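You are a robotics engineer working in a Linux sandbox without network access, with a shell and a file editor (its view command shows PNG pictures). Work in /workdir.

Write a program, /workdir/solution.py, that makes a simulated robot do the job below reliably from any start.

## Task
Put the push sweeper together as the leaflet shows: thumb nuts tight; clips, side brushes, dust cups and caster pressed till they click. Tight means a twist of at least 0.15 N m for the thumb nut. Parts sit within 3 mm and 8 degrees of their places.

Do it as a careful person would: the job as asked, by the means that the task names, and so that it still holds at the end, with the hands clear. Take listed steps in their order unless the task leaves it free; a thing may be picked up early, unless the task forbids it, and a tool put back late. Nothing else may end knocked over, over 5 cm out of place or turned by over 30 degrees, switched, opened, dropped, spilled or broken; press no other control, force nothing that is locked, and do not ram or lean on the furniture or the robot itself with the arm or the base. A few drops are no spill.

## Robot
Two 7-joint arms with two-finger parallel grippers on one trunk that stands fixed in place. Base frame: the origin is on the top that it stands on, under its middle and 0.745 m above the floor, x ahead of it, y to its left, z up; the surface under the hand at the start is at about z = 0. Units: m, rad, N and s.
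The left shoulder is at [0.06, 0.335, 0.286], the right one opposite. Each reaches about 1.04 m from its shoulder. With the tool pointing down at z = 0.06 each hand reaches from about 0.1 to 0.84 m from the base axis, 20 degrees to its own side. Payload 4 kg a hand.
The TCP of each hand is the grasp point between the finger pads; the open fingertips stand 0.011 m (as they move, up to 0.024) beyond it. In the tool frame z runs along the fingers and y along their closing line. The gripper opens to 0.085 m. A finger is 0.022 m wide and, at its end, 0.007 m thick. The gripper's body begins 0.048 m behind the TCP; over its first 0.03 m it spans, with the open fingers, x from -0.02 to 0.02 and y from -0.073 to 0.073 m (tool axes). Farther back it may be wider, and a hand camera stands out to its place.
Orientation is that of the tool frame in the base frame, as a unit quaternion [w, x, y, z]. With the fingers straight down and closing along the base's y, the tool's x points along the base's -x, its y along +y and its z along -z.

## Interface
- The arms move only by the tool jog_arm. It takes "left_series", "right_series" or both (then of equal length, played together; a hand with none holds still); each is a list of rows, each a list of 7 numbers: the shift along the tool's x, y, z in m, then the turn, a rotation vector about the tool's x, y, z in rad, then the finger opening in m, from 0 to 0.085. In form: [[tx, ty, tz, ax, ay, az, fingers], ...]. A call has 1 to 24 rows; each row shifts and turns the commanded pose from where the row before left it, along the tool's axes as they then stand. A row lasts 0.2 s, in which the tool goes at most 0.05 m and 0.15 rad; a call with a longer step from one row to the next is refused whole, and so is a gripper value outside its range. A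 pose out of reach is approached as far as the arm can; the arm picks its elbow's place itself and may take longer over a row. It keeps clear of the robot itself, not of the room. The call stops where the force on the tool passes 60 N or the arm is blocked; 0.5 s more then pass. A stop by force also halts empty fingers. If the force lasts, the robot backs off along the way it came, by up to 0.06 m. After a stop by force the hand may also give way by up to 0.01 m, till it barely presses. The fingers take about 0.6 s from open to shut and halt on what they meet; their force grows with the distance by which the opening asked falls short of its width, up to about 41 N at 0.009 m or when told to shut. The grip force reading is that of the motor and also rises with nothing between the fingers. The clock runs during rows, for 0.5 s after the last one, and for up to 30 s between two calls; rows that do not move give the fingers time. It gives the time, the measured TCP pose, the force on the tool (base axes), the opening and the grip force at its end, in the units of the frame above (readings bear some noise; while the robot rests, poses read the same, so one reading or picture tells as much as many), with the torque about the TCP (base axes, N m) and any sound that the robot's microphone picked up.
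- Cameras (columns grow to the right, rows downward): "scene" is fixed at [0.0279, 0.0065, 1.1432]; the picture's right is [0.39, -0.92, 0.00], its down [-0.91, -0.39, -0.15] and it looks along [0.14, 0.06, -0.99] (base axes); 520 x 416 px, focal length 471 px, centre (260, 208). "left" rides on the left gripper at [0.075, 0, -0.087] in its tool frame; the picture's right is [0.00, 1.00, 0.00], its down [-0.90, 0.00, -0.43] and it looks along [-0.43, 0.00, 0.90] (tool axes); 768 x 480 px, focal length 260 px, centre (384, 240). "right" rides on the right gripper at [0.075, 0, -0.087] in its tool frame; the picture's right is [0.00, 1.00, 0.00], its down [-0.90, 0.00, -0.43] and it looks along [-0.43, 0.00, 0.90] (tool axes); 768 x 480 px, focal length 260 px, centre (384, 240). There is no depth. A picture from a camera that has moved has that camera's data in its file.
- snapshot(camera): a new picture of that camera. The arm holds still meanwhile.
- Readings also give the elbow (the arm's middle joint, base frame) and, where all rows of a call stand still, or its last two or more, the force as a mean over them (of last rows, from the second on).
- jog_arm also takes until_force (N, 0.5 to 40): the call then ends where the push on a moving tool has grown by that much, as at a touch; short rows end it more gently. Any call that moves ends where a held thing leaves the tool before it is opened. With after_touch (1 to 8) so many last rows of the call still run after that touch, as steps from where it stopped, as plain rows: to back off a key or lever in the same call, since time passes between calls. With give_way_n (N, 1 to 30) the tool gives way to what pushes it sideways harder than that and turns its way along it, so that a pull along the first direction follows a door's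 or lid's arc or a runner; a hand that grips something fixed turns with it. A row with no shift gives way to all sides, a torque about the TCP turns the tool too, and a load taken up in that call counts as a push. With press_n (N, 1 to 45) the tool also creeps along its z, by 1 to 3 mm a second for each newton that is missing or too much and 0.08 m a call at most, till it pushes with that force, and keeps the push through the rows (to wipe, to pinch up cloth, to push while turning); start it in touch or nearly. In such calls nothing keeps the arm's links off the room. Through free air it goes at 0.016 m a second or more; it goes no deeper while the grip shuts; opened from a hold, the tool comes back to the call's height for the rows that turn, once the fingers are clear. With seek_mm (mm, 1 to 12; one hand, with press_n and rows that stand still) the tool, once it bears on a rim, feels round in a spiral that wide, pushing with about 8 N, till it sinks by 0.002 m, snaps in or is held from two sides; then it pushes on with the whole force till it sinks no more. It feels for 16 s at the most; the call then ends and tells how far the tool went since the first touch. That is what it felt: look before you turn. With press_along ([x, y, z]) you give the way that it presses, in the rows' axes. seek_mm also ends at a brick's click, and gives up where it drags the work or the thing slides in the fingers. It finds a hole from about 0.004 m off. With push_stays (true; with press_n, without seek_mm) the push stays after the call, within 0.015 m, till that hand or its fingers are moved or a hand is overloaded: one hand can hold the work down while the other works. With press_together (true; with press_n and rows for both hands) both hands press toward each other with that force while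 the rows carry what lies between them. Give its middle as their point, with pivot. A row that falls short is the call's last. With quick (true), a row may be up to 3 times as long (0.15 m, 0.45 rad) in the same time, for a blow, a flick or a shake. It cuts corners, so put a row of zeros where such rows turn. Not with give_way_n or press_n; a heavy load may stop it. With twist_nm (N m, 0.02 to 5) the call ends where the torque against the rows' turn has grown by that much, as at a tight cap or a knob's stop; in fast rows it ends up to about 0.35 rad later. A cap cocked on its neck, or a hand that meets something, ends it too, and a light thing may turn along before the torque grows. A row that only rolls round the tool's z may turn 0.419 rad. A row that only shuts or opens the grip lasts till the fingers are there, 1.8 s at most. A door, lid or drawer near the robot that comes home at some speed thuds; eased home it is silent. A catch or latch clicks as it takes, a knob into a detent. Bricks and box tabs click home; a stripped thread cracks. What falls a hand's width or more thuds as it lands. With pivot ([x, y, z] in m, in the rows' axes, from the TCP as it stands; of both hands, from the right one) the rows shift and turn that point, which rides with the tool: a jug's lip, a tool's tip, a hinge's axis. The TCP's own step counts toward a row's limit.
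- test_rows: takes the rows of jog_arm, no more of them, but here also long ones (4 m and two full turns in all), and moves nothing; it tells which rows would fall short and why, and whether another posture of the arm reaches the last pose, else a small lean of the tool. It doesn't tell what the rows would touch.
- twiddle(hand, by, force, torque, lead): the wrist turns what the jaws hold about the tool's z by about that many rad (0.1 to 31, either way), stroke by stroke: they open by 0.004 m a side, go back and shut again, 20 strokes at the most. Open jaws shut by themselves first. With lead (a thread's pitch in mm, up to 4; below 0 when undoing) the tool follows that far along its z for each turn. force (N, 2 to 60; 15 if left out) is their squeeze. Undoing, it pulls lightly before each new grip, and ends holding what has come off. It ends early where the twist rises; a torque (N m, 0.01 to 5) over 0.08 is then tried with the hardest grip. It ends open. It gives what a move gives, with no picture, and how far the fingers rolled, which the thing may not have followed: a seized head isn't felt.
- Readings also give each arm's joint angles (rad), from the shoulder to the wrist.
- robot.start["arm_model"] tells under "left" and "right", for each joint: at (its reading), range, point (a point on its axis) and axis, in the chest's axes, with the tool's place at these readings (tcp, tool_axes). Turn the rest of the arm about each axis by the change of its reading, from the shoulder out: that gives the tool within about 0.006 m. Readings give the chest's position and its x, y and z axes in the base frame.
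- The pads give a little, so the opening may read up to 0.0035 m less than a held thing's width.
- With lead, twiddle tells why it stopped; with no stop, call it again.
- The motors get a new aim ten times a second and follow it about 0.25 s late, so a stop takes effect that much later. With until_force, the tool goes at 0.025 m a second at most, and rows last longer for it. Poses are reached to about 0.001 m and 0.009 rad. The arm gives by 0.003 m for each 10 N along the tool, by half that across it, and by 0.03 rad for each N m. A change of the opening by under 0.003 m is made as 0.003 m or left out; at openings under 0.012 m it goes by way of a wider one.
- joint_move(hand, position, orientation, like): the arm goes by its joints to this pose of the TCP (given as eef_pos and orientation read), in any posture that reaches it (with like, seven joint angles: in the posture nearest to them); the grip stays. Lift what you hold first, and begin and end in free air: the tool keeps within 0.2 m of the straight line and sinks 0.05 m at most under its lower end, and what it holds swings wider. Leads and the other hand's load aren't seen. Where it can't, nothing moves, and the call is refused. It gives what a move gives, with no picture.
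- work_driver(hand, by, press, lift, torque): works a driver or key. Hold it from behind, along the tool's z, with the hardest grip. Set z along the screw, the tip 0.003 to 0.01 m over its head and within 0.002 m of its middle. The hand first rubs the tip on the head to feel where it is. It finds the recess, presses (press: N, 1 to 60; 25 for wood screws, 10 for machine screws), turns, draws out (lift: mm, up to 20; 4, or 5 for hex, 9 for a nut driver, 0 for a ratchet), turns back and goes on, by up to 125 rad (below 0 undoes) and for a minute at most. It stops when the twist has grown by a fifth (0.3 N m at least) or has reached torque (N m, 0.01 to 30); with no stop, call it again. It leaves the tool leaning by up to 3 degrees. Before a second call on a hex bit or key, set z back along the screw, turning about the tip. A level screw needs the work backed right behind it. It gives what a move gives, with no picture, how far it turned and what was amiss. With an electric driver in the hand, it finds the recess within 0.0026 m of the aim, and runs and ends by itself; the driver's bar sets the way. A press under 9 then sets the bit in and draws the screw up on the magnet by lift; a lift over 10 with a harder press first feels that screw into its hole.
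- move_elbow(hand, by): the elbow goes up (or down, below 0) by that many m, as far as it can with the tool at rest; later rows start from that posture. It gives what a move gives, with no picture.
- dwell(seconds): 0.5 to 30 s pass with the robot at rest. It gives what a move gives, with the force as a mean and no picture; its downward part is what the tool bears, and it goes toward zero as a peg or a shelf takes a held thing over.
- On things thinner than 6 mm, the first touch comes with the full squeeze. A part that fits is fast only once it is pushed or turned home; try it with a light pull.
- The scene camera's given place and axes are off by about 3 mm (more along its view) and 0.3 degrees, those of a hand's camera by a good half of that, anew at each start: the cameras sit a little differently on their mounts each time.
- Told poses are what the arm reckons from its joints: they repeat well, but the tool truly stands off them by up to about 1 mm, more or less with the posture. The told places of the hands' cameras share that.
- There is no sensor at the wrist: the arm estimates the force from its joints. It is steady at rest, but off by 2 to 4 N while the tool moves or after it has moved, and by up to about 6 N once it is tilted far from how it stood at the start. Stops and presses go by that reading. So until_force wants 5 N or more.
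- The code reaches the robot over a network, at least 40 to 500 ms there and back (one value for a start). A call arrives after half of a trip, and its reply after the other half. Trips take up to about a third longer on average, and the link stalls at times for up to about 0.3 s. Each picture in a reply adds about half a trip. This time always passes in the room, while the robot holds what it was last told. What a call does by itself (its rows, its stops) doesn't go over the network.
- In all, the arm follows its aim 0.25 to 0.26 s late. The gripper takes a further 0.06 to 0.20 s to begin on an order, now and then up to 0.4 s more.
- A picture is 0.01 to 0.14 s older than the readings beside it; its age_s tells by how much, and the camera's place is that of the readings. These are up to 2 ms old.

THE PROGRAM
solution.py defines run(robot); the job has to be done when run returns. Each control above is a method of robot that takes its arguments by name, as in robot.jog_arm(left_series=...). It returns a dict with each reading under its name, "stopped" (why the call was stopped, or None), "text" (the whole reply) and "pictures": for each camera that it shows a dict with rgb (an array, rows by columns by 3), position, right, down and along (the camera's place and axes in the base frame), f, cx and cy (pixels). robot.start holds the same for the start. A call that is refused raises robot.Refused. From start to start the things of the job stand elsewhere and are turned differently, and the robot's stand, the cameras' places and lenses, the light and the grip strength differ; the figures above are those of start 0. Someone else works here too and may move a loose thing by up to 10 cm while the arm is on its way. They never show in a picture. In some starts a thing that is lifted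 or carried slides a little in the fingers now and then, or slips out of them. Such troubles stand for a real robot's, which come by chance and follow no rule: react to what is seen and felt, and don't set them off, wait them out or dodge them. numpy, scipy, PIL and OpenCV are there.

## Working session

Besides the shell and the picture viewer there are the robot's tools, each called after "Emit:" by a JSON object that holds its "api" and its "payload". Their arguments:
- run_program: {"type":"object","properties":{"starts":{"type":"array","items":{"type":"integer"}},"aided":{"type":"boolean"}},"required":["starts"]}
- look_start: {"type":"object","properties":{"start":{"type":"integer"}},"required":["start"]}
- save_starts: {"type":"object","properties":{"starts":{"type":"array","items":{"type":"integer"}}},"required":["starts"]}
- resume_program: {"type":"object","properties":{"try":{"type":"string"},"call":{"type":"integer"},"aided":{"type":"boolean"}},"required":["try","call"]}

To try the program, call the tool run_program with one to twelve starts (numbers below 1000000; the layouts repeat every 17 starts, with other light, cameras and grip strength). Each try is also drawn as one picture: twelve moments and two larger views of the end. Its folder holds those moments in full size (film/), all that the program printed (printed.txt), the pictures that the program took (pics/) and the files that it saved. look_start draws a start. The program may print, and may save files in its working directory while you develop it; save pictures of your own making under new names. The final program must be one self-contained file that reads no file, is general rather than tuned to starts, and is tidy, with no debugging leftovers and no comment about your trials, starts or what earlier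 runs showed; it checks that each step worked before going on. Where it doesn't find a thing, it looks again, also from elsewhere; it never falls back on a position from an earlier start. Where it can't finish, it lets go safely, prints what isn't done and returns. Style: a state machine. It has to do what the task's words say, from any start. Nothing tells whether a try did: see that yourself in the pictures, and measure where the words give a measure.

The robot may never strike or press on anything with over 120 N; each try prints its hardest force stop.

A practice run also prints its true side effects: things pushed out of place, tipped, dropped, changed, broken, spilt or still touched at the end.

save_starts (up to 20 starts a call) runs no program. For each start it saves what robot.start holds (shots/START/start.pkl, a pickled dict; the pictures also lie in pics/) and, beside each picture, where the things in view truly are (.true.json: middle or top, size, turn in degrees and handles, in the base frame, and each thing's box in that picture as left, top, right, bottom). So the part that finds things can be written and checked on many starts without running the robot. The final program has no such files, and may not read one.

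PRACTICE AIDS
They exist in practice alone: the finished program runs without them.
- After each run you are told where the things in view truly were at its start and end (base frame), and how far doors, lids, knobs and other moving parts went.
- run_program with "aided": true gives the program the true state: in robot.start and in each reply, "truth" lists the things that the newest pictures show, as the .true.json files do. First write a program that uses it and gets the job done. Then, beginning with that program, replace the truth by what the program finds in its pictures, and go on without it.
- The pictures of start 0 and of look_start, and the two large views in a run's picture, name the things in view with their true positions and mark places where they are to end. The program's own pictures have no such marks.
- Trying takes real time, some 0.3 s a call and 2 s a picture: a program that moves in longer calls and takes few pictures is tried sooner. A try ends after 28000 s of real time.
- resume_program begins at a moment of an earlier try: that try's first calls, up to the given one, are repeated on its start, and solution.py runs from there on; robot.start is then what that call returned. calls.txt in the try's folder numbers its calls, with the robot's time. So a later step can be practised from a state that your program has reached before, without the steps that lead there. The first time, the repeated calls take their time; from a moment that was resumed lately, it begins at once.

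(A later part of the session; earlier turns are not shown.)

```bash
cd /workdir && cat src/e_views.py src/g_finder.py
```

```text
# ---------------------------------------------------------------- pictures, and fitting shapes to them

class Viewpoint:
    """A hand camera's place, with the things that block its sight."""

    def __init__(self, frame, blockers):
        self.frame, self.blockers = frame, blockers
        self.focal, self.middle = FOCAL, PICTURE_SIZE / 2 - 0.5

    @property
    def eye(self):
        return self.frame[:3, 3]

    def project(self, points):
        local = apply(inverse(self.frame), points)
        return local[..., :2] / np.maximum(local[..., 2:], 0.01) * self.focal + self.middle

    def on_level(self, pixels, level):
        """Where the rays through these pixels meet a level plane."""
        rays = np.insert((pixels - self.middle) / self.focal, 2, 1, -1) @ self.frame[:3, :3].T
        return self.eye + rays * (level - self.eye[2]) / np.minimum(rays[..., 2:], -0.05)

    def shows(self, points, others=(), grow=1.5 * MM):
        pixels = self.project(points)
        ahead = (points - self.eye) @ self.frame[:3, 2] > 0.02
        result = ahead & ((pixels > 3) & (pixels < PICTURE_SIZE - 4)).all(1)
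        for things, margin in ((self.blockers, grow), (others, -0.1 * MM)):
            for thing in things:
                result[result] = ~thing.hides(self.eye, points[result], margin)
        return result


class View(Viewpoint):
    """A picture, with its colours taken relative to the grey of the table."""

    def __init__(self, picture, mount, blockers):
        axes = Rotation.from_matrix(np.c_[picture["right"], picture["down"], picture["along"]]).as_matrix()
        self.told = pose(picture["position"], axes)
        super().__init__(self.told @ mount, blockers)
        self.focal, self.middle = picture["f"], np.array([picture["cx"], picture["cy"]]) - 0.5
        image = cv2.GaussianBlur(picture["rgb"].astype(np.float32), (0, 0), 0.6)
        self.image = image / self.grey_of(image)
        soft = np.log(cv2.GaussianBlur(self.image, (0, 0), 1) + 0.15)
        self.tint = soft[..., [0, 2]] - soft[..., [1]]
        self.light = 0.4 + 0.6 * cv2.GaussianBlur(self.image.mean(2), (0, 0), 6)
        self.grain = np.median(norm(np.diff(self.image[:240], axis=1)))
        self.edge_maps = None

    @staticmethod
    def grey_of(image):
        pixels = cv2.resize(image, None, fx=0.125, fy=0.125, interpolation=cv2.INTER_AREA).reshape(-1, 3) + 1
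        pixels = pixels[pixels.sum(1) > 0.5 * np.percentile(pixels.sum(1), 80)]
        grey = np.ones(3, np.float32)
        for spread in (0.35, 0.2, 0.12):
            tint = np.ptp(np.log(pixels / grey), axis=1)
            grey = np.median(pixels[tint <= max(spread, np.percentile(tint, 10))], 0)
        return grey

    def sample(self, layer, pixels):
        column, row = np.clip(np.round(pixels), 0, PICTURE_SIZE - 1).astype(int).T
        return layer[row.T, column.T]

    def strength(self, slope, light):
        """0 for a change of colour that may be grain, up to 1 for a clear edge."""
        return np.clip((slope - 1.2 * self.grain) / (0.11 * light), 0, 1)

    def nearest_edges(self, pixels, normals, reach):
        """How far along its normal each pixel has to go to an edge, and that edge's strength."""
        steps = np.arange(-reach - 1, reach + 1.01, 0.5)
        profile = 0
        for aside in (-1, 0, 1):
            line = (pixels + aside * normals[:, ::-1] * (1, -1))[:, None] + normals[:, None] * steps[:, None]
            profile = profile + cv2.remap(self.image, line.astype(np.float32), None, cv2.INTER_LINEAR,
                                          borderMode=cv2.BORDER_REPLICATE) / 3
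        slope = norm(profile[:, 2:] - profile[:, :-2])
        strength = self.strength(slope, self.sample(self.light, pixels)[:, None])[:, 1:-1]
        before, here, after, steps = slope[:, :-2], slope[:, 1:-1], slope[:, 2:], steps[2:-2]
        strength = strength * ((here > before) & (here >= after))
        best = np.arange(len(pixels)), np.argmax(strength * np.exp(-1.4 * (steps / reach) ** 2), 1)
        bow = np.minimum(before[best] - 2 * here[best] + after[best], -1e-6)
        return steps[best[1]] + np.clip(0.25 * (before[best] - after[best]) / bow, -0.5, 0.5), strength[best]

    def edges_facing(self):
        """Maps of the edges' strength, one for each of eight directions of their normal."""
        if self.edge_maps is None:
            right, down = (cv2.Sobel(self.image, -1, *order, scale=1 / 8) for order in ((1, 0), (0, 1)))
            slopes = [norm(right * math.cos(a) + down * math.sin(a)) for a in np.arange(8) * math.pi / 8]
            maps = [self.strength(slopes[k] - slopes[k - 4], 2 * self.light) for k in range(8)]
            self.edge_maps = np.array([cv2.GaussianBlur(m.astype(np.float32), (0, 0), 0.7) for m in maps])
        return self.edge_maps


class Outline:
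    """The points on a thing's edges that a view shows."""

    def __init__(self, view, thing, others=(), most=2500):
        self.view, shape = view, thing.shape
        facing = shape.in_sight(apply(inverse(thing.frame), view.eye))
        facing = facing[::1 + len(facing) // most]
        chosen = facing[view.shows(apply(thing.frame, shape.points[facing]), others)]
        self.share = len(chosen) / max(len(facing), 1)
        self.points, self.steps = shape.points[chosen], shape.tangents[chosen] * shape.lengths[chosen, None]

    def __len__(self):
        return len(self.points)

    def drawn(self, frame):
        """Pixels, normals and the lengths of edge (px) that they stand for."""
        pixels = self.view.project(apply(frame, self.points))
        along = (self.view.project(apply(frame, self.points + 0.1 * self.steps)) - pixels) * 10
        return pixels, unit(along)[:, ::-1] * (1, -1), np.minimum(norm(along), 4)

    def misfit(self, frame, reach, about):
        """Gaps to the picture's edges (px), their weights, and their rates for shifts and turns about a point."""
        pixels, normals, lengths = self.drawn(frame)
        gaps, strength = self.view.nearest_edges(pixels, normals, reach)
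        points = apply(frame, self.points)
        local = apply(inverse(self.view.frame), points)
        pull = np.c_[normals, -np.sum(normals * local[:, :2], 1) / local[:, 2]] * self.view.focal / local[:, 2:]
        pull = pull @ self.view.frame[:3, :3].T
        return gaps, strength * lengths / 3, np.c_[pull, np.cross(points - about, pull)]

    def fit(self, thing, free, axes=np.eye(3), reaches=(4, 3, 2, 2)):
        """Moves the thing onto the picture's edges, within a leeway along and about these axes."""
        frame, about = thing.frame, thing.centre
        basis, moved = np.kron(np.eye(2), axes), np.zeros(6)
        for reach in reaches if len(self) >= 8 else ():
            gaps, weights, rates = self.misfit(frame, reach, about)
            moved = moved + robust_step(gaps, weights, rates @ basis, free ** -2, moved, 0.3 * reach)
            frame = nudged(thing.frame, basis @ moved, about)
        return frame

    def agreement(self, frame):
        """The share of the outline that lies on edges of the picture."""
        if len(self) < 8:
            return 0.0
        pixels, normals, lengths = self.drawn(frame)
        gaps, strength = self.view.nearest_edges(pixels, normals, 2)
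        return float(lengths @ (strength * np.exp(-0.5 * (gaps / 0.8) ** 2)) / lengths.sum())


def robust_step(gaps, weights, rates, stiffness, so_far, scale):
    """The step that closes the gaps, disregarding odd ones, against springs that pull back to the first guess."""
    step = np.zeros(rates.shape[1])
    for _ in range(5):
        trust = weights / (1 + ((gaps - rates @ step) / scale) ** 2) ** 2
        step = np.linalg.solve(rates.T @ (rates * trust[:, None]) + np.diag(stiffness),
                               rates.T @ (trust * gaps) - stiffness * so_far)
    return step


def leeway(shifts_mm, turns_deg):
    return np.r_[np.multiply(shifts_mm, MM), np.multiply(turns_deg, DEG)] + 1e-7


ON_TABLE = leeway((20, 20, 0), (0, 0, 20))
UNCALIBRATED = leeway((20, 20, 4), (0.6, 0.6, 20))


def fit(view, thing, free=ON_TABLE, axes=np.eye(3), others=()):
    """A thing's frame, fitted to the picture, and how well it agrees with it."""
    outline = Outline(view, thing, others)
    frame = outline.fit(thing, free, axes)
    return frame, outline.agreement(frame)


def sweep(view, thing, yaws, reach, others=()):
    """Turns a thing on the table and slides it over the picture by up to reach px; gives its best frame."""
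    maps, centre = view.edges_facing(), thing.centre
    span = np.arange(-reach, reach + 1, 1 + reach // 10)
    shifts = np.stack(np.meshgrid(span, span), -1).reshape(-1, 2)
    best, best_frame, outline, outline_yaw = -1, thing.frame, None, math.inf
    for yaw in yaws:
        frame = nudged(thing.frame, np.r_[0, 0, 0, 0, 0, yaw], centre)
        if abs(yaw - outline_yaw) > 20 * DEG:
            outline, outline_yaw = Outline(view, thing.at(frame), others, 300), yaw
        if len(outline) < 8:
            continue
        pixels, normals, lengths = outline.drawn(frame)
        facing = np.round(np.arctan2(normals[:, 1], normals[:, 0]) * 8 / math.pi).astype(int) % 8
        spots = np.clip(np.round(pixels).astype(int)[:, None] + shifts, 0, PICTURE_SIZE - 1)
        scores = lengths @ maps[facing[:, None], spots[..., 1], spots[..., 0]] / lengths.sum()
        if scores.max() > best:
            best = scores.max()
            best_frame = shifted(frame, view.on_level(view.project(centre) + shifts[scores.argmax()], centre[2]) - centre)
    return best_frame


def calibrate(views, shell, mount):
    """Finds a camera's seat on its hand, from views of the shell that are turned differently."""
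    about = shell.centre
    matrix = np.diag(np.r_[leeway((20, 20, 0.3), (0.15, 0.15, 10)), leeway((3, 3, 3), (0.4, 0.4, 0.4))] ** -2)
    vector, agreements = np.zeros(12), []
    for view in views:
        guess = sweep(view, shell, np.arange(-2, 2.1) * DEG, 9)
        frame, agreement = max((fit(view, shell.at(shifted(guess, (view.eye - about) * share)), UNCALIBRATED)
                                for share in (-0.015, 0, 0.015)), key=lambda result: result[1])
        gaps, weights, rates = Outline(view, shell.at(frame)).misfit(frame, 2, about)
        weights = weights / (1 + (gaps / 0.6) ** 2) ** 2 * (agreement > 0.35)
        gaps = gaps + rates @ np.r_[shell.at(frame).centre - about, turn_of(frame @ inverse(shell.frame))]
        about_eye, axes = rates[:, 3:] + np.cross(about - view.eye, rates[:, :3]), view.frame[:3, :3]
        rates = np.c_[rates, -rates[:, :3] @ axes, -about_eye @ axes]
        matrix, vector = matrix + rates.T @ (rates * weights[:, None]), vector + rates.T @ (weights * gaps)
    step = np.linalg.solve(matrix, vector)
    frame, mount = nudged(shell.frame, step[:6], about), mount @ nudged(np.eye(4), step[6:], np.zeros(3))
    for view in views:
        view.frame = view.told @ mount
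        agreements.append(Outline(view, shell.at(frame)).agreement(frame))
    return mount, flat_pose(*frame[:2, 3], yaw_of(frame)), min(agreements)


# ---------------------------------------------------------------- finding the shell and the leaflet

def table_grid(step):
    return np.mgrid[-0.4:0.9:step, -0.95:0.95:step, 0:1].reshape(3, -1).T, np.mgrid[-0.4:0.9:step, -0.95:0.95:step].shape[1:]


def find_shell(views):
    """The shell's frame and its agreement, from the teal that the views show on the table."""
    step = 0.006
    cells, size = table_grid(step)
    cells[:, 2] = 0.012
    votes = np.zeros(len(cells), np.float32)
    for view in views:
        shown = np.flatnonzero(view.shows(cells))
        red, blue = view.sample(view.tint, view.project(cells[shown])).T
        votes[shown] += np.where((red < -0.25) & (blue > red + 0.15) & (blue < 0.15), 1, -1)
    votes = np.sign(votes).reshape(size)
    around = np.mgrid[-33:34, -33:34].reshape(2, -1).T * step
    best = -math.inf
    for yaw in np.arange(0, 180, 4) * DEG:
        beyond = (np.abs(around @ turn(EZ * yaw)[:2, :2]) - (0.095, 0.137)).max(1).reshape(67, 67)
        scores = cv2.filter2D(votes, -1, np.float32((beyond < 0) * 2.0 - (beyond < 0.025)))
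        if scores.max() > best:
            best, guess = scores.max(), flat_pose(*cells[scores.argmax(), :2], yaw)
    view = max(views, key=lambda v: v.shows(apply(guess, SHELL.points[::20])).sum())
    trials = [sweep(view, Thing(SHELL, guess @ spun(EZ * flip)), np.arange(-6, 7, 1.5) * DEG, 9) for flip in (0, math.pi)]
    return max((fit(view, Thing(SHELL, frame)) for frame in trials), key=lambda result: result[1])


def find_leaflet(views, shell):
    """The leaflet's frame and how well its drawings are seen there; it stands somewhere beyond the shell."""
    inked = [(s + ds, y + dy, 0) for s, y in LEAFLET_DRAWINGS for ds in (-8, 8) for dy in (-16, 0, 16)]
    blank = [(s, y, 0) for s in (9, 97, 169, 262, 290) for y in range(-200, 201, 40)]
    blank += [(s, y, 0) for s in (45, 133, 218) for y in (-250, -210, 210, 250)]
    spots = apply(LEAFLET_FACE, np.array(inked + blank) * MM)
    worth = np.r_[np.ones(len(inked)), np.full(len(blank), -len(inked) / len(blank))]
    colours = []
    for view in views:
        colourful = np.clip((norm(view.tint) - 0.1) / 0.1, 0, 1)
        pixels = np.mgrid[0:PICTURE_SIZE[1]:4, 0:PICTURE_SIZE[0]:4].reshape(2, -1)[::-1].T
        rays = np.insert((pixels - view.middle) / view.focal, 2, 1, 1)
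        clear = view.shows(apply(view.frame, 0.25 * rays)).reshape(PICTURE_SIZE[::-1] // 4)
        clear = cv2.resize(clear.astype(np.float32), tuple(PICTURE_SIZE))
        colours.append((cv2.GaussianBlur(colourful, (0, 0), 2) - 0.4) * clear)

    def scores(places, yaw):
        points = places[:, None] + spots @ turn(EZ * yaw).T
        return sum(view.sample(colour, view.project(points)) for view, colour in zip(views, colours)) @ worth

    heading = math.atan2(*shell[1::-1, 3]) if shell[:2, 0] @ shell[:2, 3] < 0 else yaw_of(shell)
    frame = flat_pose(*shell[:2, 3], heading) @ pose((0.27, 0, 0))
    for (depth, width, sway), step in (((0.15, 0.3, 36), 0.015), ((0.02, 0.02, 6), 0.004)):
        places = apply(frame, np.mgrid[-depth:depth:step, -width:width:step, 0:1].reshape(3, -1).T)
        yaws = yaw_of(frame) + np.linspace(-sway, sway, 13) * DEG
        table = np.array([scores(places, yaw) for yaw in yaws])
        k, j = np.unravel_index(table.argmax(), table.shape)
        frame = flat_pose(*places[j, :2], yaws[k])
    return frame, table.max() / len(inked)


# ---------------------------------------------------------------- finding the parts

def disc(radius):
    return cv2.getStructuringElement(cv2.MORPH_ELLIPSE, (2 * radius + 1,) * 2)


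class Finder:
    """Picks the loose parts out of one view: blobs of their colour give guesses, their edges decide."""

    def __init__(self, view, others):
        self.view, self.others = view, others
        pixels = np.mgrid[2:PICTURE_SIZE[1]:4, 2:PICTURE_SIZE[0]:4].reshape(2, -1)[::-1].T
        ground = view.on_level(pixels, 0.005)
        near = norm(ground - view.eye) < min(0.65, 2.4 * view.eye[2])
        clear = (view.shows(ground, others, 3 * MM) & near).reshape(PICTURE_SIZE[::-1] // 4)
        self.clear = cv2.resize(np.uint8(clear), tuple(PICTURE_SIZE), interpolation=cv2.INTER_NEAREST) > 0
        self.free = self.clear.copy()
        bright = cv2.GaussianBlur(view.image.mean(2), (0, 0), 0.7)
        coarse = np.uint8(np.clip(bright[2::4, 2::4] * 110, 1, 255))
        coarse[~clear] = (np.indices(clear.shape).sum(0) % 2 * 255)[~clear]
        table = cv2.medianBlur(coarse, 2 * int(0.02 * view.focal / view.eye[2]) + 1)
        self.shade = np.log((bright + 0.02) * 110 / np.maximum(cv2.resize(table, tuple(PICTURE_SIZE)), 10))
        detail = cv2.GaussianBlur(self.shade, (0, 0), 0.8) - cv2.GaussianBlur(self.shade, (0, 0), 2.5)
        self.busy = np.abs(detail) > 0.035 + 0.5 * view.grain
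        self.colourful, self.hue = norm(view.tint) > 0.19, np.arctan2(view.tint[..., 1], view.tint[..., 0])
        self.paints = {kind: self.paint_of(kind) for kind in KINDS}

    def paint_of(self, kind):
        """The pixels that may belong to such a part."""
        if not kind.is_grey:
            return self.colourful & (np.abs(self.hue - math.atan2(*kind.tint[::-1])) < 16 * DEG)
        if kind is CUP:
            soft = cv2.GaussianBlur(self.view.tint, (0, 0), 1.5)
            return ~self.colourful & (soft[..., 1] - soft[..., 0] > 0.06)
        if kind in (SMALL_GEAR, CASTER):
            return ~self.colourful & (cv2.morphologyEx(np.uint8(self.busy), cv2.MORPH_CLOSE, disc(3)) > 0)
        return ~self.colourful & (self.shade > kind.shade[0]) & (self.shade < kind.shade[1])

    def areas_of(self, thing):
        """A window of the picture round a thing, with the pixels of the whole thing and of its main solid."""
        outlines = [cv2.convexHull(np.int32(np.round(self.view.project(apply(thing.frame, solid.corners)))))[:, 0]
                    for solid in thing.shape.solids]
        low = np.clip(np.vstack(outlines).min(0) - 9, 0, PICTURE_SIZE - 1)
        high = np.clip(np.vstack(outlines).max(0) + 10, low + 1, PICTURE_SIZE)
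        whole, main = np.zeros((2, *(high - low)[::-1]), np.uint8)
        cv2.fillConvexPoly(main, outlines[0] - low, 1)
        for outline in outlines:
            cv2.fillConvexPoly(whole, outline - low, 1)
        return np.s_[low[1]:high[1], low[0]:high[0]], whole, main

    def guesses(self, kind):
        """Such a part, set down on each blob that has about its size."""
        paint = cv2.morphologyEx(np.uint8(self.paints[kind] & self.free), cv2.MORPH_OPEN, disc(1))
        _, _, stats, middles = cv2.connectedComponentsWithStats(paint)
        size = np.sort(np.ptp(kind.shape.solids[0].corners if kind is BRUSH else kind.shape.corners, axis=0))
        found = []
        for area, middle in zip(stats[1:, cv2.CC_STAT_AREA], middles[1:]):
            place = self.view.on_level(middle, apply(kind.rests[0], kind.shape.centre)[2])
            scale = self.view.focal / ((place - self.view.eye) @ self.view.frame[:3, 2])
            if 0.3 * size[0] * size[2] < area / scale ** 2 < 3.5 * size[1] * size[2]:
                found.append((area / scale ** 2, middle, int(np.clip(0.3 * size[2] * scale, 6, 30))))
        return [guess[1:] for guess in sorted(found, key=lambda guess: -guess[0])[:10]]

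    def judged(self, part):
        """The part, fitted to the picture and given a score from 0 to 1."""
        view, kind = self.view, part.kind
        outline = Outline(view, part, self.others, 400)
        frame = outline.fit(part, ON_TABLE, reaches=(3, 2, 2))
        part = replace(part, frame=frame, seen_from=float(norm(part.centre - view.eye)), score=0.0)
        window, whole, main = self.areas_of(part)
        inside = (cv2.erode(main if kind is BRUSH else whole, disc(1)) > 0) & self.clear[window]
        ring = (cv2.dilate(whole, disc(8)) > cv2.dilate(whole, disc(4))) & self.free[window]
        if inside.sum() < 30 or ring.sum() < 30 or outline.share < 0.75:
            return part
        shade, tint = np.median(self.shade[window][inside]), np.median(view.tint[window][inside], 0)
        paint = self.paints[kind][window]
        crowding = (self.busy[window] | paint if kind.is_grey and kind is not CUP else paint)[ring].mean()
        part.score = outline.agreement(frame) * (1 - max(0, crowding - 0.15) * (0.5 if kind.perch else 1))
        part.score *= np.clip(1 + 4 * min(shade - kind.shade[0], kind.shade[1] - shade), 0, 1)
        if kind.is_grey:
            part.score *= np.clip(2 - norm(tint - kind.tint) / 0.07, 0, 1)
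        else:
            part.score *= min(1, paint[inside].mean() / 0.75, norm(tint) / norm(np.array(kind.tint)) / 0.6)
        part.notes = (outline.agreement(frame), paint[inside].mean(), crowding, shade, np.percentile(self.shade[window][inside], 85), *tint, part.seen_from)
        return part

    def best_at(self, kind, middle, reach):
        """The way in which such a part lies at this pixel, if it does."""
        best = None
        for order, rest in enumerate(kind.rests):
            part = Part(kind.shape, rest, kind)
            part.frame = shifted(rest, self.view.on_level(middle, part.centre[2]) - part.centre)
            period = kind.period if rest[2, 2] > 0.99 else math.tau
            yaws = np.arange(0, period + 1e-3, np.clip(2.5 * MM / kind.shape.radius, 2 * DEG, period / 4 + 1e-2))
            part = self.judged(part.at(sweep(self.view, part, yaws, reach, self.others)))
            part.score *= 0.93 if order else 1
            if best is None or part.score > best.score:
                best = part
            if not 0.2 < best.score < 0.7:
                break
        return best

    def parts(self, known=()):
        """All the parts that the view shows; those that are known are tried first where they lay."""
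        found = []

        def accept(candidates, least):
            for part in sorted(candidates, key=lambda p: -p.score):
                window, whole, _ = self.areas_of(part)
                if part.score > least and self.free[window][(whole > 0) & self.clear[window]].mean() > 0.5:
                    found.append(part)
                    self.free[window][cv2.dilate(whole, disc(3)) > 0] = False

        accept([self.judged(part) for part in known if self.view.shows(part.centre[None], self.others)[0]], 0.72)
        for kinds in ([k for k in KINDS if not k.is_grey], (COVER, CUP), (WHEEL,), (NUT, SMALL_GEAR, CASTER)):
            accept([self.best_at(kind, *guess) for kind in kinds for guess in self.guesses(kind)], 0.35)
        return found
```

```bash
cd /workdir && cat src/h_motion.py dev/e3.py dev/log.py dev/lib.py dev/t4.py dev/t5.py dev/mont.py
```

```text
# ---------------------------------------------------------------- moving the arms

class Setback(Exception):
    """A step did not go as planned; the job takes stock and tries again."""


class Room:
    """Where it is safe to move. Walls are not seen: they are taken to stand clear of everything that is."""

    WAYS = circle(1, sides=48)

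    def __init__(self):
        self.bounds = np.full(len(self.WAYS), -math.inf)
        self.shell = self.leaflet = None
        self.parts = []

    def widen(self, points, radii):
        reached = np.atleast_2d(points)[:, :2] @ self.WAYS.T + np.reshape(radii, (-1, 1))
        self.bounds = np.maximum(self.bounds, reached.max(0))

    def wall_gap(self, points):
        return (self.bounds - points[..., :2] @ self.WAYS.T).min(-1)

    def fixtures(self):
        return [POLE] + [self.leaflet] * (self.leaflet is not None)

    def clutter(self):
        """The shell as a block, and the parts that lie about."""
        loose = [part for part in self.parts if not part.fitted]
        return loose + [Thing(SHELL_BULK, self.shell.frame)] * (self.shell is not None)


class Arm:
    """One arm with its gripper and camera."""

    def __init__(self, robot, side, room):
        self.robot, self.side, self.room = robot, side, room
        self.chain = Chain(robot.start, side)
        self.reading, self.sounds = robot.start, ""
        self.other = None
        self.mount = np.eye(4)
        self.grip = FULL_OPEN
        self.load = None
        self.parked = False
        self.chance = np.random.default_rng(0)

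    # ---- readings

    @property
    def tool(self):
        w, x, y, z = self.reading[self.side + "_orientation"]
        return pose(self.reading[self.side + "_eef_pos"], Rotation.from_quat([x, y, z, w]).as_matrix())

    @property
    def posture(self):
        return np.array(self.reading[self.side + "_joint angles"], float)

    @property
    def opening(self):
        return float(np.clip(self.reading[self.side + "_width"], 0, FULL_OPEN))

    @property
    def force(self):
        return np.array(self.reading[self.side + "_wrist_force"], float)

    def call(self, control, **arguments):
        try:
            reply = getattr(self.robot, control)(**arguments)
        except self.robot.Refused as refusal:
            raise Setback(f"{control} was refused: {refusal}") from refusal
        self.reading = self.other.reading = {**self.reading, **reply}
        return reply

    # ---- the body as an obstacle

    def body(self):
        return self.chain.limbs(self.posture) + [Thing(hand_shape(round(self.opening / MM)), self.tool)]

    def blockers(self, posture, tool, opening):
        """What may stand in the way of this hand's camera."""
        own = [Thing(hand_shape(round(opening / MM)), tool), self.chain.limbs(posture)[0], self.chain.column()]
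        return own + [self.other.chain.column()] + self.other.body() + self.room.fixtures()

    def view_of(self, picture):
        return View(picture, self.mount, self.blockers(self.posture, self.tool, self.opening))

    def look(self):
        return self.view_of(self.call("snapshot", camera=self.side)["pictures"][self.side])

    def clearance(self, postures, opening, things, load=None, with_other=True):
        """For each posture: the gap to the walls, to the robot and fixtures, and to the table and these things."""
        centres, radii = self.chain.beads(postures, opening)
        if load is not None:
            tools = self.chain.forward(postures)[1]
            points = apply(load.frame, load.shape.points[::1 + len(load.shape.points) // 60])
            centres = np.concatenate([centres, points @ tools[:, :3, :3].transpose(0, 2, 1) + tools[:, None, :3, 3]], 1)
            radii = np.r_[radii, np.zeros(len(points))]

        def gap(obstacles, first=0):
            points = centres[:, first:].reshape(-1, 3)
            least = np.min([t.distance(points, 0.09) for t in obstacles] or [np.ones(len(points))], 0)
            return (least.reshape(len(postures), -1) - radii[first:]).min(1)

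        upper, hand = slice(0, Chain.UPPER_BEADS), slice(Chain.LIMB_BEADS, None)
        folded = norm(centres[:, upper, None] - centres[:, None, hand]) - radii[upper, None] - radii[hand]
        other = [self.other.chain.column()] + (self.other.bulk() if with_other else [])
        robot = np.min([folded.min((1, 2)), gap([self.chain.column()], Chain.UPPER_BEADS),
                        gap(other + self.room.fixtures())], 0)
        table = np.minimum((centres[..., 2] - radii).min(1), gap(things, Chain.LIMB_BEADS))
        return (self.room.wall_gap(centres) - radii).min(1), robot, table

    def bulk(self):
        return self.chain.limbs(self.posture) + [Thing(HAND_BULK, self.tool)]

    def margin(self, postures, with_other=True):
        """By how much each posture is clear enough to pass through."""
        opening = self.opening if self.load else max(self.opening, self.grip)
        walls, robot, table = self.clearance(postures, opening, self.room.clutter(), self.load, with_other)
        return np.min([walls, robot - 0.015, table - 0.012], 0)

    # ---- long moves, by the joints

    def postures_about(self, count, heights, tilts):
        """Postures with the tool more or less downward, drawn from all round the shoulder."""
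        draw = self.chance.uniform
        heading, out = draw(-2.6, 2.6, count), draw(0.15, 0.6, count)
        axes = Rotation.from_euler("ZY", np.c_[draw(-math.pi, math.pi, count), draw(*tilts, count)]).as_matrix() @ DOWN
        tools = np.tile(np.eye(4), (count, 1, 1))
        tools[:, :3, :3] = axes
        tools[:, :3, 3] = self.chain.shoulder + np.c_[out * np.cos(heading), out * np.sin(heading), 0 * out]
        tools[:, 2, 3] = draw(*heights, count)
        postures, slack = self.chain.solve(tools)
        return postures[slack > 0.1], tools[slack > 0.1]

    def route(self, goal):
        """Postures that lead to the goal by straight moves of the joints, or None."""
        start = self.posture
        needed = min(0, self.margin(np.array([start, goal])).min() - 0.002)

        def span(a, b):
            return norm((b - a) * (0.5, 0.6, 0.4, 0.5, 0.25, 0.25, 0.12))

        def is_free(a, b):
            return self.margin(np.linspace(a, b, 3 + int(span(a, b) / 0.012))).min() >= needed

        if is_free(start, goal):
            return [goal]
        ends = self.chain.forward(np.array([start, goal]))[1]
        raised, slack = self.chain.solve(np.array([shifted(end, EZ * up) for end in ends for up in (0.05, 0.1, 0.2)]))
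        stops = np.vstack([raised[slack > 0], self.postures_about(500, (0.12, 0.5), (-0.4, 0.4))[0]])
        stops = stops[self.margin(stops) >= needed]
        stops = stops[np.argsort(span(start, stops) + span(stops, goal))[:60]]
        first, last = [], []
        for stop in stops:
            from_start, to_goal = is_free(start, stop), is_free(stop, goal)
            if from_start and to_goal:
                return [stop, goal]
            pairs = [(stop, b) for b in last[:6] if from_start] + [(a, stop) for a in first[:6] if to_goal]
            for a, b in pairs:
                if is_free(a, b):
                    return [a, b, goal]
            first += [stop] * int(from_start)
            last += [stop] * int(to_goal)
        return None

    def legs(self, start, end):
        """Splits a move of the joints until the tool keeps near the straight line in each leg."""
        path = self.chain.forward(np.linspace(start, end, 9))[1][:, :3, 3]
        strays = norm(path - np.linspace(path[0], path[-1], 9)).max() > 0.12
        sinks = path[:, 2].min() < min(path[0, 2], path[-1, 2]) - 0.025
        middle = (start + end) / 2
        return self.legs(start, middle) + self.legs(middle, end) if strays or sinks else [end]

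    def travel(self, tool):
        """Goes to a far pose of the tool, round whatever is in the way."""
        goal = self.chain.solve(tool[None])[0][0]
        if np.abs(goal - self.posture).max() < 0.01:
            return
        route = self.route(goal)
        if route is None:
            raise Setback(f"the {self.side} arm finds no free way")
        self.parked = False
        legs = [leg for a, b in zip([self.posture] + route, route) for leg in self.legs(a, b)]
        for leg, frame in zip(legs, [*self.chain.forward(np.array(legs))[1][:-1], tool]):
            x, y, z, w = Rotation.from_matrix(frame[:3, :3]).as_quat().tolist()
            reply = self.call("joint_move", hand=self.side, position=frame[:3, 3].tolist(),
                              orientation=[w, x, y, z], like=leg.tolist())
            if reply["stopped"]:
                raise Setback(f"the {self.side} arm was stopped: {reply['stopped']}")

    def park(self):
        """Folds the arm up high, out of the other one's way."""
        if self.parked:
            return
        outward = np.sign(self.chain.shoulder[1])
        headings = outward * np.array([15, 0, -15, -30, -45, -60, -75, -90]) * DEG
        tools = np.array([flat_pose(*self.chain.shoulder[:2], heading) @ pose((0.23, 0, 0.5), turn(EZ * math.pi) @ DOWN)
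                          for heading in headings])
        margins = self.margin(self.chain.solve(tools)[0])
        self.travel(tools[np.argmax(np.minimum(margins, 0))])
        self.parked = True

    # ---- short moves, along straight lines

    def jog(self, rows, **options):
        rows = [[*map(float, row), float(self.grip)] for row in rows]
        self.parked = False
        return self.call("jog_arm", **{self.side + "_series": rows}, **options)

    def slide(self, target, pace=0.03, **options):
        tool = self.tool
        shift, spin = apply(inverse(tool), target[:3, 3]), turn_of(inverse(tool) @ target)
        count = int(np.clip(math.ceil(max(norm(shift) / pace, norm(spin) / 0.1)), 1, 24))
        return self.jog([np.r_[turn(-spin * k / count) @ shift, spin] / count for k in range(count)], **options)
def run(robot):
    room=Room();L,R=Arm(robot,'left',room),Arm(robot,'right',room);L.other,R.other=R,L
    for a in (L,R):
        c,r=a.chain.beads(a.posture[None],FULL_OPEN);room.widen(c[0],r);room.widen(a.chain.shoulder,0.1)
    views=[a.view_of(robot.start['pictures'][a.side]) for a in (L,R)]
    f,_=find_shell(views);room.shell=Thing(SHELL,f);room.leaflet=Thing(LEAFLET,find_leaflet(views,f)[0])
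    room.widen(room.shell.corners,0.1);room.widen(room.leaflet.corners,0.0);room.widen(np.zeros(3),0.2)
    cells,_=table_grid(0.03)
    want=np.exp(-(norm(cells-f[:3,3])/0.5)**2)*(np.minimum(norm(cells-L.chain.shoulder*(1,1,0)),norm(cells-R.chain.shoulder*(1,1,0)))<0.75)
    want*=np.all([t.distance(cells+EZ*0.01)>0.01 for t in [room.shell,room.leaflet,POLE]],0)*((cells-room.leaflet.frame[:3,3])@room.leaflet.frame[:3,0]<0.2)
    cells,want=cells[want>0.1],want[want>0.1]
    def sight(v):
        d=norm(cells-v.eye);ok=(d<0.55)&(v.eye[2]/d>0.6);ok[ok]=v.shows(cells[ok],grow=0.015);return ok
    for a in (L,R): a.slide(shifted(a.tool,EZ*(0.38-a.tool[2,3])))
    for a in (R,L):
        a.other.park()
        for k in range(3):
            q,T=a.postures_about(1500,(0.28,0.34),(-0.5,0.5));ok=a.margin(q)>0;q,T=q[ok][:100],T[ok][:100]
            g=[want@sight(Viewpoint(t@CAMERA,a.blockers(p,t,FULL_OPEN))) for p,t in zip(q,T)]
            a.travel(T[np.argmax(g)]);v=a.look();want[sight(v)]*=0.1
            print(a.side,ok.sum(),round(max(g)),round(want.sum()),a.reading['time'],(a.posture-q[np.argmax(g)]).round(2))
        views=[]
        for z,yaw in ((0.16,0),(0.10,90),(0.16,180),(0.10,270)):
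            T=np.array([f@flat_pose(0,0,(yaw+d)*DEG)@pose((0.02,0,z),DOWN) for d in (0,-20,20,-40,40)])
            q,s=a.chain.solve(T);ok=(s>0.1)&(a.margin(q)>0)
            if ok.any(): a.travel(T[ok.argmax()]);views.append(a.look())
        f,_=find_shell(views)
        a.mount,ag=calibrate(views,Thing(SHELL,f),a.mount)
        print(a.side,len(views),(a.mount[:3,3]/MM).round(2),(turn_of(a.mount)/MM).round(1),round(ag,2))
import pickle, time as _time, traceback
LOG={'views':[],'calls':[]}
_call=Arm.call
def _logged_call(self,control,**a):
    t=_time.process_time()
    r=_call(self,control,**a)
    LOG['calls'].append((control,a,{k:v for k,v in r.items() if k not in('pictures',)}))
    return r
Arm.call=_logged_call
_view_of=Arm.view_of
def _logged_view(self,picture):
    room=self.room
    LOG['views'].append(dict(n=len(LOG['calls']),side=self.side,mount=self.mount,reading={k:v for k,v in self.reading.items() if k not in('pictures','arm_model','text')},
        shell=room.shell and room.shell.frame,leaflet=room.leaflet and room.leaflet.frame,pos=picture['position'],
        parts=[(p.kind.name,p.frame,p.fitted) for p in room.parts],load=self.load and (self.load.kind.name,self.load.frame)))
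    v=_view_of(self,picture); v.n=len(LOG['calls']); return v
Arm.view_of=_logged_view
_run=run
def run(robot):
    LOG['start']={k:v for k,v in robot.start.items() if k!='pictures'}
    try: _run(robot)
    except Exception: print(traceback.format_exc()[-1500:])
    pickle.dump(LOG,open('log.pkl','wb')); print('cpu',round(_time.process_time()))
import sys,json,glob,pickle,time
sys.path.insert(0,'/workdir/dev')
import build as _b
for _p in _b.parts: exec(compile(open(_p).read(),_p,'exec'))
np.set_printoptions(precision=3,suppress=True,linewidth=200)
def start_of(s): return pickle.load(open(f'/workdir/shots/{s}/start.pkl','rb'))
def grid(ims,cols):
    h=max(i.shape[0] for i in ims);w=max(i.shape[1] for i in ims);W=np.zeros((h*((len(ims)+cols-1)//cols),w*cols,3),np.uint8)
    for k,i in enumerate(ims): W[k//cols*h:k//cols*h+i.shape[0],k%cols*w:k%cols*w+i.shape[1]]=i
    return W
def save(ims,cols,name='a'): cv2.imwrite(f'/workdir/v/{name}.png',grid(ims,cols)[...,::-1])
def load_pic(f):
    c=json.load(open(f.replace('.png','.json')));c={k:np.array(v) if isinstance(v,list) else v for k,v in c.items()};c['rgb']=cv2.imread(f)[...,::-1];return c
def tool_of(st,side):
    w,x,y,z=st[side+'_orientation'];return pose(st[side+'_eef_pos'],Rotation.from_quat([x,y,z,w]).as_matrix())
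def start_views(st):
    ch={s:Chain(st,s) for s in('left','right')};B=[POLE]
    for s,c in ch.items(): B+=[c.column(),Thing(hand_shape(85),tool_of(st,s))]
    out=[]
    for s,o in (('left','right'),('right','left')):
        v=View(st['pictures'][s],np.eye(4),B+ch[s].limbs(np.array(st[s+'_joint angles']))[:2]+ch[o].limbs(np.array(st[o+'_joint angles'])));out.append(v)
    return out
def canvas(v,scale=1): return cv2.resize(np.clip(v.image*130,0,255).astype(np.uint8),None,fx=scale,fy=scale,interpolation=cv2.INTER_CUBIC)
def dots(im,v,thing,scale=1,col=(255,0,0),others=(),r=8,off=(0,0)):
    o=Outline(v,thing,others)
    if len(o):
        for q in (o.drawn(thing.frame)[0]-off+0.5)*scale-0.5: cv2.circle(im,tuple((q*16).astype(int).tolist()),r,col,-1,cv2.LINE_AA,4)
def truth(s,name):
    th={}
    for f in glob.glob(f'/workdir/shots/{s}/pics/*.true.json'):
        for t in json.load(open(f))['things']:
            if t['name']==name: th[tuple(t['centre'])]=t
    return list(th.values())
class FakeRobot:
    Refused=RuntimeError
    def __init__(s,start): s.start=start
class Rec:
    def __init__(s,d):
        s.d=glob.glob(f'/workdir/runs/{d}')[0];s.log=pickle.load(open(s.d+'/log.pkl','rb'));s.room=Room();rb=FakeRobot(s.log['start'])
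        s.arms={k:Arm(rb,k,s.room) for k in('left','right')};s.arms['left'].other,s.arms['right'].other=s.arms['right'],s.arms['left']
        s.V=s.log['views'];s.files=sorted(glob.glob(s.d+'/pics/*t.png'))
    def set(s,i):
        e=s.V[i];a=s.arms[e['side']];a.reading=a.other.reading=e['reading'];a.mount=e['mount']
        s.room.shell=None if e['shell'] is None else Thing(SHELL,e['shell']);s.room.leaflet=None if e['leaflet'] is None else Thing(LEAFLET,e['leaflet'])
        if 'KINDS' in globals():
            K={k.name:k for k in KINDS};s.room.parts=[Part(K[n].shape,f,K[n],fitted=t) for n,f,t in e['parts']]
            a.load=e['load'] and Part(K[e['load'][0]].shape,e['load'][1],K[e['load'][0]])
        return a
    def file(s,i):
        e=s.V[i];fs=[f for f in s.files if f.endswith(e['side']+'.png') and np.allclose(json.load(open(f[:-3]+'json'))['position'],e['pos'],atol=1e-5)]
        return min(fs,key=lambda f:abs(int(f.split('/')[-1].split('_')[0])-e['n']))
    def view(s,i,mount=None):
        a=s.set(i)
        if mount is not None: a.mount=mount
        v=a.view_of(load_pic(s.file(i)));v.arm=a;v.n=s.V[i]['n'];return v
    def at(s,n): return [i for i,e in enumerate(s.V) if e['n']==n][0]
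TN={'comb':'lint comb','roller':'brush roller','wheel':'sweeper wheel','clip':'axle clip','cover':'gear cover','caster':'ball caster'}
def label(im,v,p,scale=1,off=(0,0),col=(255,255,0)):
    q=(v.project(p.centre)-off)*scale;cv2.putText(im,f'{p.kind.name[:7]} {p.score:.2f}',(int(q[0])-25,int(q[1])-14),0,0.38,col,1,cv2.LINE_AA)
from lib import *
ims=[]
r=Rec(sys.argv[1]);mounts={}
for side in ('left','right'):
    idx=[i for i,e in enumerate(r.V) if e['side']==side][4:];vs=[r.view(i) for i in idx];f,a=find_shell(vs);mounts[side],f,ag=calibrate(vs,Thing(SHELL,f),np.eye(4))
for i in map(int,sys.argv[2:]):
    v=r.view(i,mounts[r.V[i]['side']]);t=time.time();F=Finder(v,[Thing(SHELL_BULK,f)]);ps=F.parts();print(i,round(time.time()-t,1))
    im=canvas(v);im[~F.clear]//=2
    for p in ps: dots(im,v,p,r=3);label(im,v,p)
    ims.append(im[:400])
save(ims,2)
from lib import *
import cProfile,pstats
rows=[];T=0;N=0
pr=cProfile.Profile()
for s in (6,2,15):
  r=Rec(f'010_start{s}');mounts={}
  for side in ('left','right'):
    idx=[i for i,e in enumerate(r.V) if e['side']==side][4:];vs=[r.view(i) for i in idx];f,a=find_shell(vs);mounts[side],f,ag=calibrate(vs,Thing(SHELL,f),np.eye(4))
  allp=[]
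  for i in range(len(r.V)):
    v=r.view(i,mounts[r.V[i]['side']]);t=time.time();pr.enable();F=Finder(v,[Thing(SHELL_BULK,f)]);ps=F.parts();pr.disable();T+=time.time()-t;N+=1
    allp+=[(i,p) for p in ps]
  groups=[]
  for i,p in sorted(allp,key=lambda e:-e[1].score):
    for g in groups:
        if norm(g[0][1].centre-p.centre)<0.015: g.append((i,p));break
    else: groups.append([(i,p)])
  print('start',s)
  for g in groups:
    p=g[0][1]
    if p.kind in(NUT,CASTER,SMALL_GEAR,WHEEL) or p.score<0.7: print(' ',p.centre[:2],' '.join(f'{q.kind.name[:2]}{"" if any(np.allclose(q.frame[2,:3],x[2,:3],atol=.05) for x in q.kind.rests[:1]) else "*"}:{q.score:.2f}/{q.seen_from:.2f}/{q.notes[3]:.1f},{q.notes[4]:.1f}' for i,q in g[:6]))
    else: print(' ',p.kind.name,len(g),round(g[-1][1].score,2),{q.kind.name for i,q in g}-{p.kind.name} or '',end=';')
print(T/N);pstats.Stats(pr).sort_stats('tottime').print_stats(8)
import sys,glob
from PIL import Image, ImageDraw
# usage: mont.py out cols scale crop(x0,y0,x1,y1 or -) rot files...
out,cols,scale,crop,rot=sys.argv[1],int(sys.argv[2]),float(sys.argv[3]),sys.argv[4],int(sys.argv[5])
ims=[]
for f in sys.argv[6:]:
    im=Image.open(f).convert('RGB')
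    if crop!='-': im=im.crop(tuple(map(int,crop.split(','))))
    if rot: im=im.rotate(rot)
    im=im.resize((int(im.width*scale),int(im.height*scale)),Image.LANCZOS)
    ImageDraw.Draw(im).text((3,3),'/'.join(f.split('/')[-3:]).replace('/pics',''),fill=(255,255,0))
    ims.append(im)
w=max(i.width for i in ims);h=max(i.height for i in ims)
W=Image.new('RGB',(w*cols,h*((len(ims)+cols-1)//cols)))
for i,im in enumerate(ims): W.paste(im,((i%cols)*w,(i//cols)*h))
W.save(out)
```

View /workdir/start0/pics/000_scene.png

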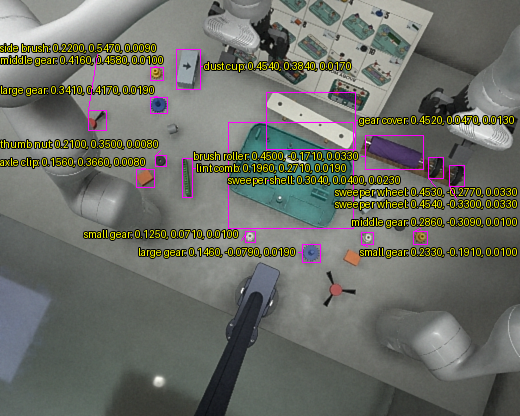

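```bash
cd /workdir && ls v runs pics | head -80; ls runs/010_start2/pics | head -50
```

```text
pics:

runs:
002_start3
003_start0
004_start0
006_start34
007_start2
008_start17
008_start18
008_start20
008_start21
008_start22
008_start23
009_start0
010_start15
010_start2
010_start6

v:
a.png
b.png
lay.png
lay2.png
000_left.json
000_left.png
000_right.json
000_right.png
000_scene.json
000_scene.png
010_right.json
010_right.png
013_right.json
013_right.png
015_right.json
015_right.png
018_right.json
018_right.png
021_right.json
021_right.png
024_right.json
024_right.png
027_right.json
027_right.png
032_left.json
032_left.png
034_left.json
034_left.png
037_left.json
037_left.png
039_left.json
039_left.png
042_left.json
042_left.png
044_left.json
044_left.png
047_left.json
047_left.png
```

```bash
cd /workdir && ls runs/004_start0/pics runs/006_start34/pics | grep png | tr '\n' ' '; python dev/mont.py v/a.png 2 1.0 - 0 runs/010_start2/pics/021_right.png runs/010_start2/pics/024_right.png runs/010_start2/pics/010_right.png runs/010_start2/pics/013_right.png; cat runs/010_start2/calls.txt | cut -c1-200 | head -30
```

```text
000_left.png 000_right.png 000_scene.png 005_left.png 007_left.png 009_left.png 011_left.png 014_left.png 016_left.png 018_left.png 021_left.png 023_left.png 027_left.png 029_left.png 032_left.png 034_left.png 036_left.png 039_left.png 041_left.png 043_left.png 045_left.png 048_left.png 050_left.png 053_left.png 055_left.png 058_left.png 060_left.png 062_left.png 065_left.png 000_left.png 000_right.png 000_scene.png 003_right.png 006_right.png 008_right.png 010_right.png 012_right.png 017_right.png 019_right.png 022_right.png 026_right.png 028_right.png 031_right.png 033_right.png 037_right.png 039_right.png 042_right.png 044_right.png 051_left.png 053_left.png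 056_left.png 058_left.png 060_left.png 064_left.png 066_left.png 069_left.png 071_left.png 073_left.png 077_left.png 079_left.png 082_left.png 084_left.png 088_left.png 090_left.png 093_left.png 095_left.png 099_left.png 101_left.png 103_left.png 106_left.png 109_left.png 112_left.png 114_left.png 1 2.5 s jog_arm
2 3.9 s jog_arm
3 8.8 s joint_move
4 13.9 s joint_move
5 17.1 s joint_move
6 28.6 s joint_move
7 28.8 s snapshot
8 41.5 s joint_move
9 41.7 s snapshot
10 46.4 s joint_move
11 46.7 s snapshot
12 49.1 s joint_move
13 49.3 s snapshot
14 64.1 s joint_move
15 64.4 s snapshot
16 70.0 s joint_move
17 70.2 s snapshot
18 76.0 s joint_move
19 76.3 s snapshot
20 81.7 s joint_move
21 88.4 s joint_move
22 88.6 s snapshot
23 93.0 s joint_move
24 93.3 s snapshot
25 106.9 s joint_move
26 107.1 s snapshot
27 110.4 s joint_move
28 110.6 s snapshot
29 116.2 s joint_move
30 116.5 s snapshot
```

View /workdir/v/a.png

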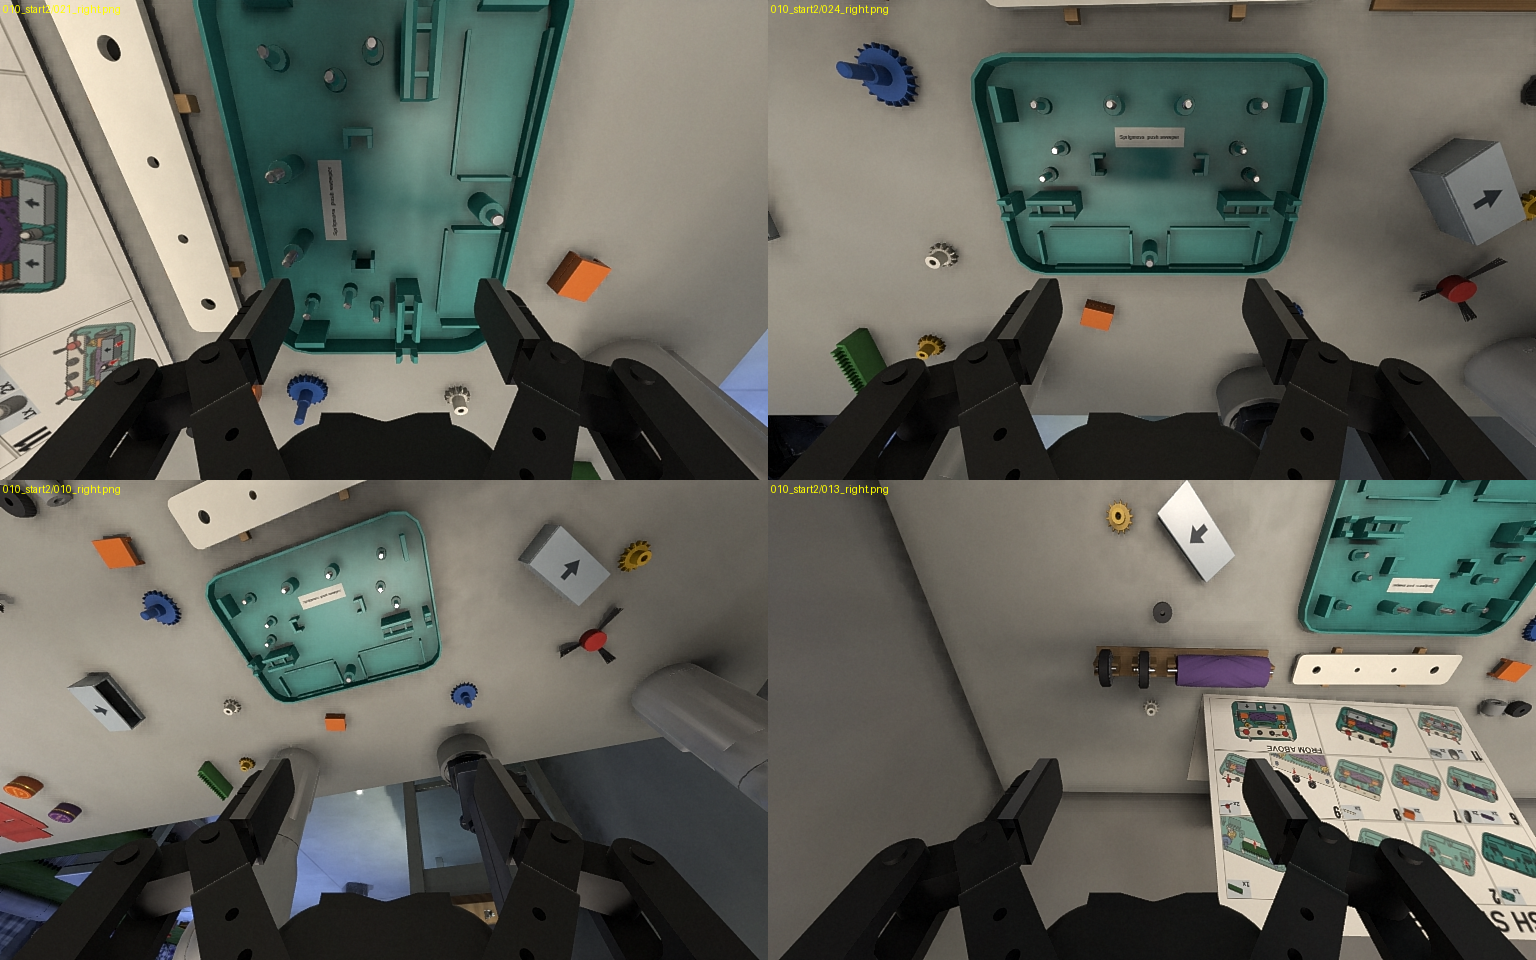

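```bash
cd /workdir && python - <<'E'
import pickle
l=pickle.load(open('runs/010_start2/log.pkl','rb'))
for i in (0,5):
    c,a,r=l['calls'][i];print(c,list(r.keys()));print(r['text'][:900]);print('---')
print(l['start']['arm_model']['left']['range'])
E
grep -l -i "sound\|heard" runs/*/printed.txt | head; grep -h -i "sound\|heard" runs/*/*.txt | head -3
```

```text
jog_arm ['stopped', 'text', 'time', 'left_eef_pos', 'left_orientation', 'left_wrist_force', 'left_moment', 'left_width', 'left_finger_force', 'left_joint angles', 'left_elbow', 'right_eef_pos', 'right_orientation', 'right_wrist_force', 'right_moment', 'right_width', 'right_finger_force', 'right_joint angles', 'right_elbow', "left joints allow a turn about the tool's z of", 'chest position', 'chest axes']
time: 2.5
left_eef_pos: [0.3801, 0.2593, 0.38]
left_orientation: [0.001, 0.0, 1.0, -0.001]
left_wrist_force: [-0.9, -1.4, 1.1]
left_moment: [0.21, -0.02, -0.05]
left_width: 0.0852
left_finger_force: 0.0
left_joint angles: [2.157, -0.557, 1.246, 1.62, 0.529, 1.696, 2.251]
left_elbow: [0.1882, 0.506, 0.6459]
right_eef_pos: [0.3719, -0.0557, 0.3007]
right_orientation: [0.0, 0.0, 1.0, 0.0]
right_wrist_force: [-0.3, -0.2, -0.1]
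right_moment: [0.01, -0.02, 0.02]
right_width: 0.0852
right_finger_force: 0.0
right_joint angles: [0.588, 0.278, -0.171, 1.559, 0.049, 1.311, 2.375]
right_elbow: [0.1579, -0.2712, 0.6908]
left joints allow a turn about the tool's z of: [1.222, -5.934]
chest position: [-0.0, 0.0001, 0.2858]
chest axes: [[1.0, 0.0, 0.0], [0.0, 1.0, 0.0], [0.0, 0.0, 1.0]]
---
joint_move ['stopped', 'text', 'time', 'left_eef_pos', 'left_orientation', 'left_wrist_force', 'left_moment', 'left_width', 'left_finger_force', 'left_joint angles', 'left_elbow', 'right_eef_pos', 'right_orientation', 'right_wrist_force', 'right_moment', 'right_width', 'right_finger_force', 'right_joint angles', 'right_elbow', 'chest position', 'chest axes']
time: 28.6
left_eef_pos: [0.2823, 0.3898, 0.5]
left_orientation: [-0.001, 0.991, 0.13, 0.0]
left_wrist_force: [-1.3, -3.2, 0.8]
left_moment: [0.45, -0.21, -0.02]
left_width: 0.0852
left_finger_force: 0.1
left_joint angles: [-0.216, -0.155, 0.037, 1.375, 0.009, 1.922, -0.005]
left_elbow: [-0.0052, 0.3209, 0.7018]
right_eef_pos: [0.3127, 0.0714, 0.2955]
right_orientation: [-0.017, 0.983, -0.138, -0.116]
right_wrist_force: [0.0, -1.0, 0.4]
right_moment: [0.23, -0.03, -0.14]
right_width: 0.0852
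right_finger_force: 0.1
right_joint angles: [0.873, 0.469, 0.009, 1.307, -0.218, 1.463, -1.11]
right_elbow: [0.1871, -0.187, 0.661]
chest position: [-0.0, 0.0001, 0.2858]
chest axes: [[1.0, 0.0, 0.0], [0.0, 1.0, 0.0], [0.0, 0.0, 1.0]]
---
[[-3.05433, 3.05433], [-2.19911, 2.19911], [-3.05433, 3.05433], [0.03491, 2.53073], [-3.05433, 3.05433], [-2.04204, 2.04204], [-3.05433, 3.05433]]
```

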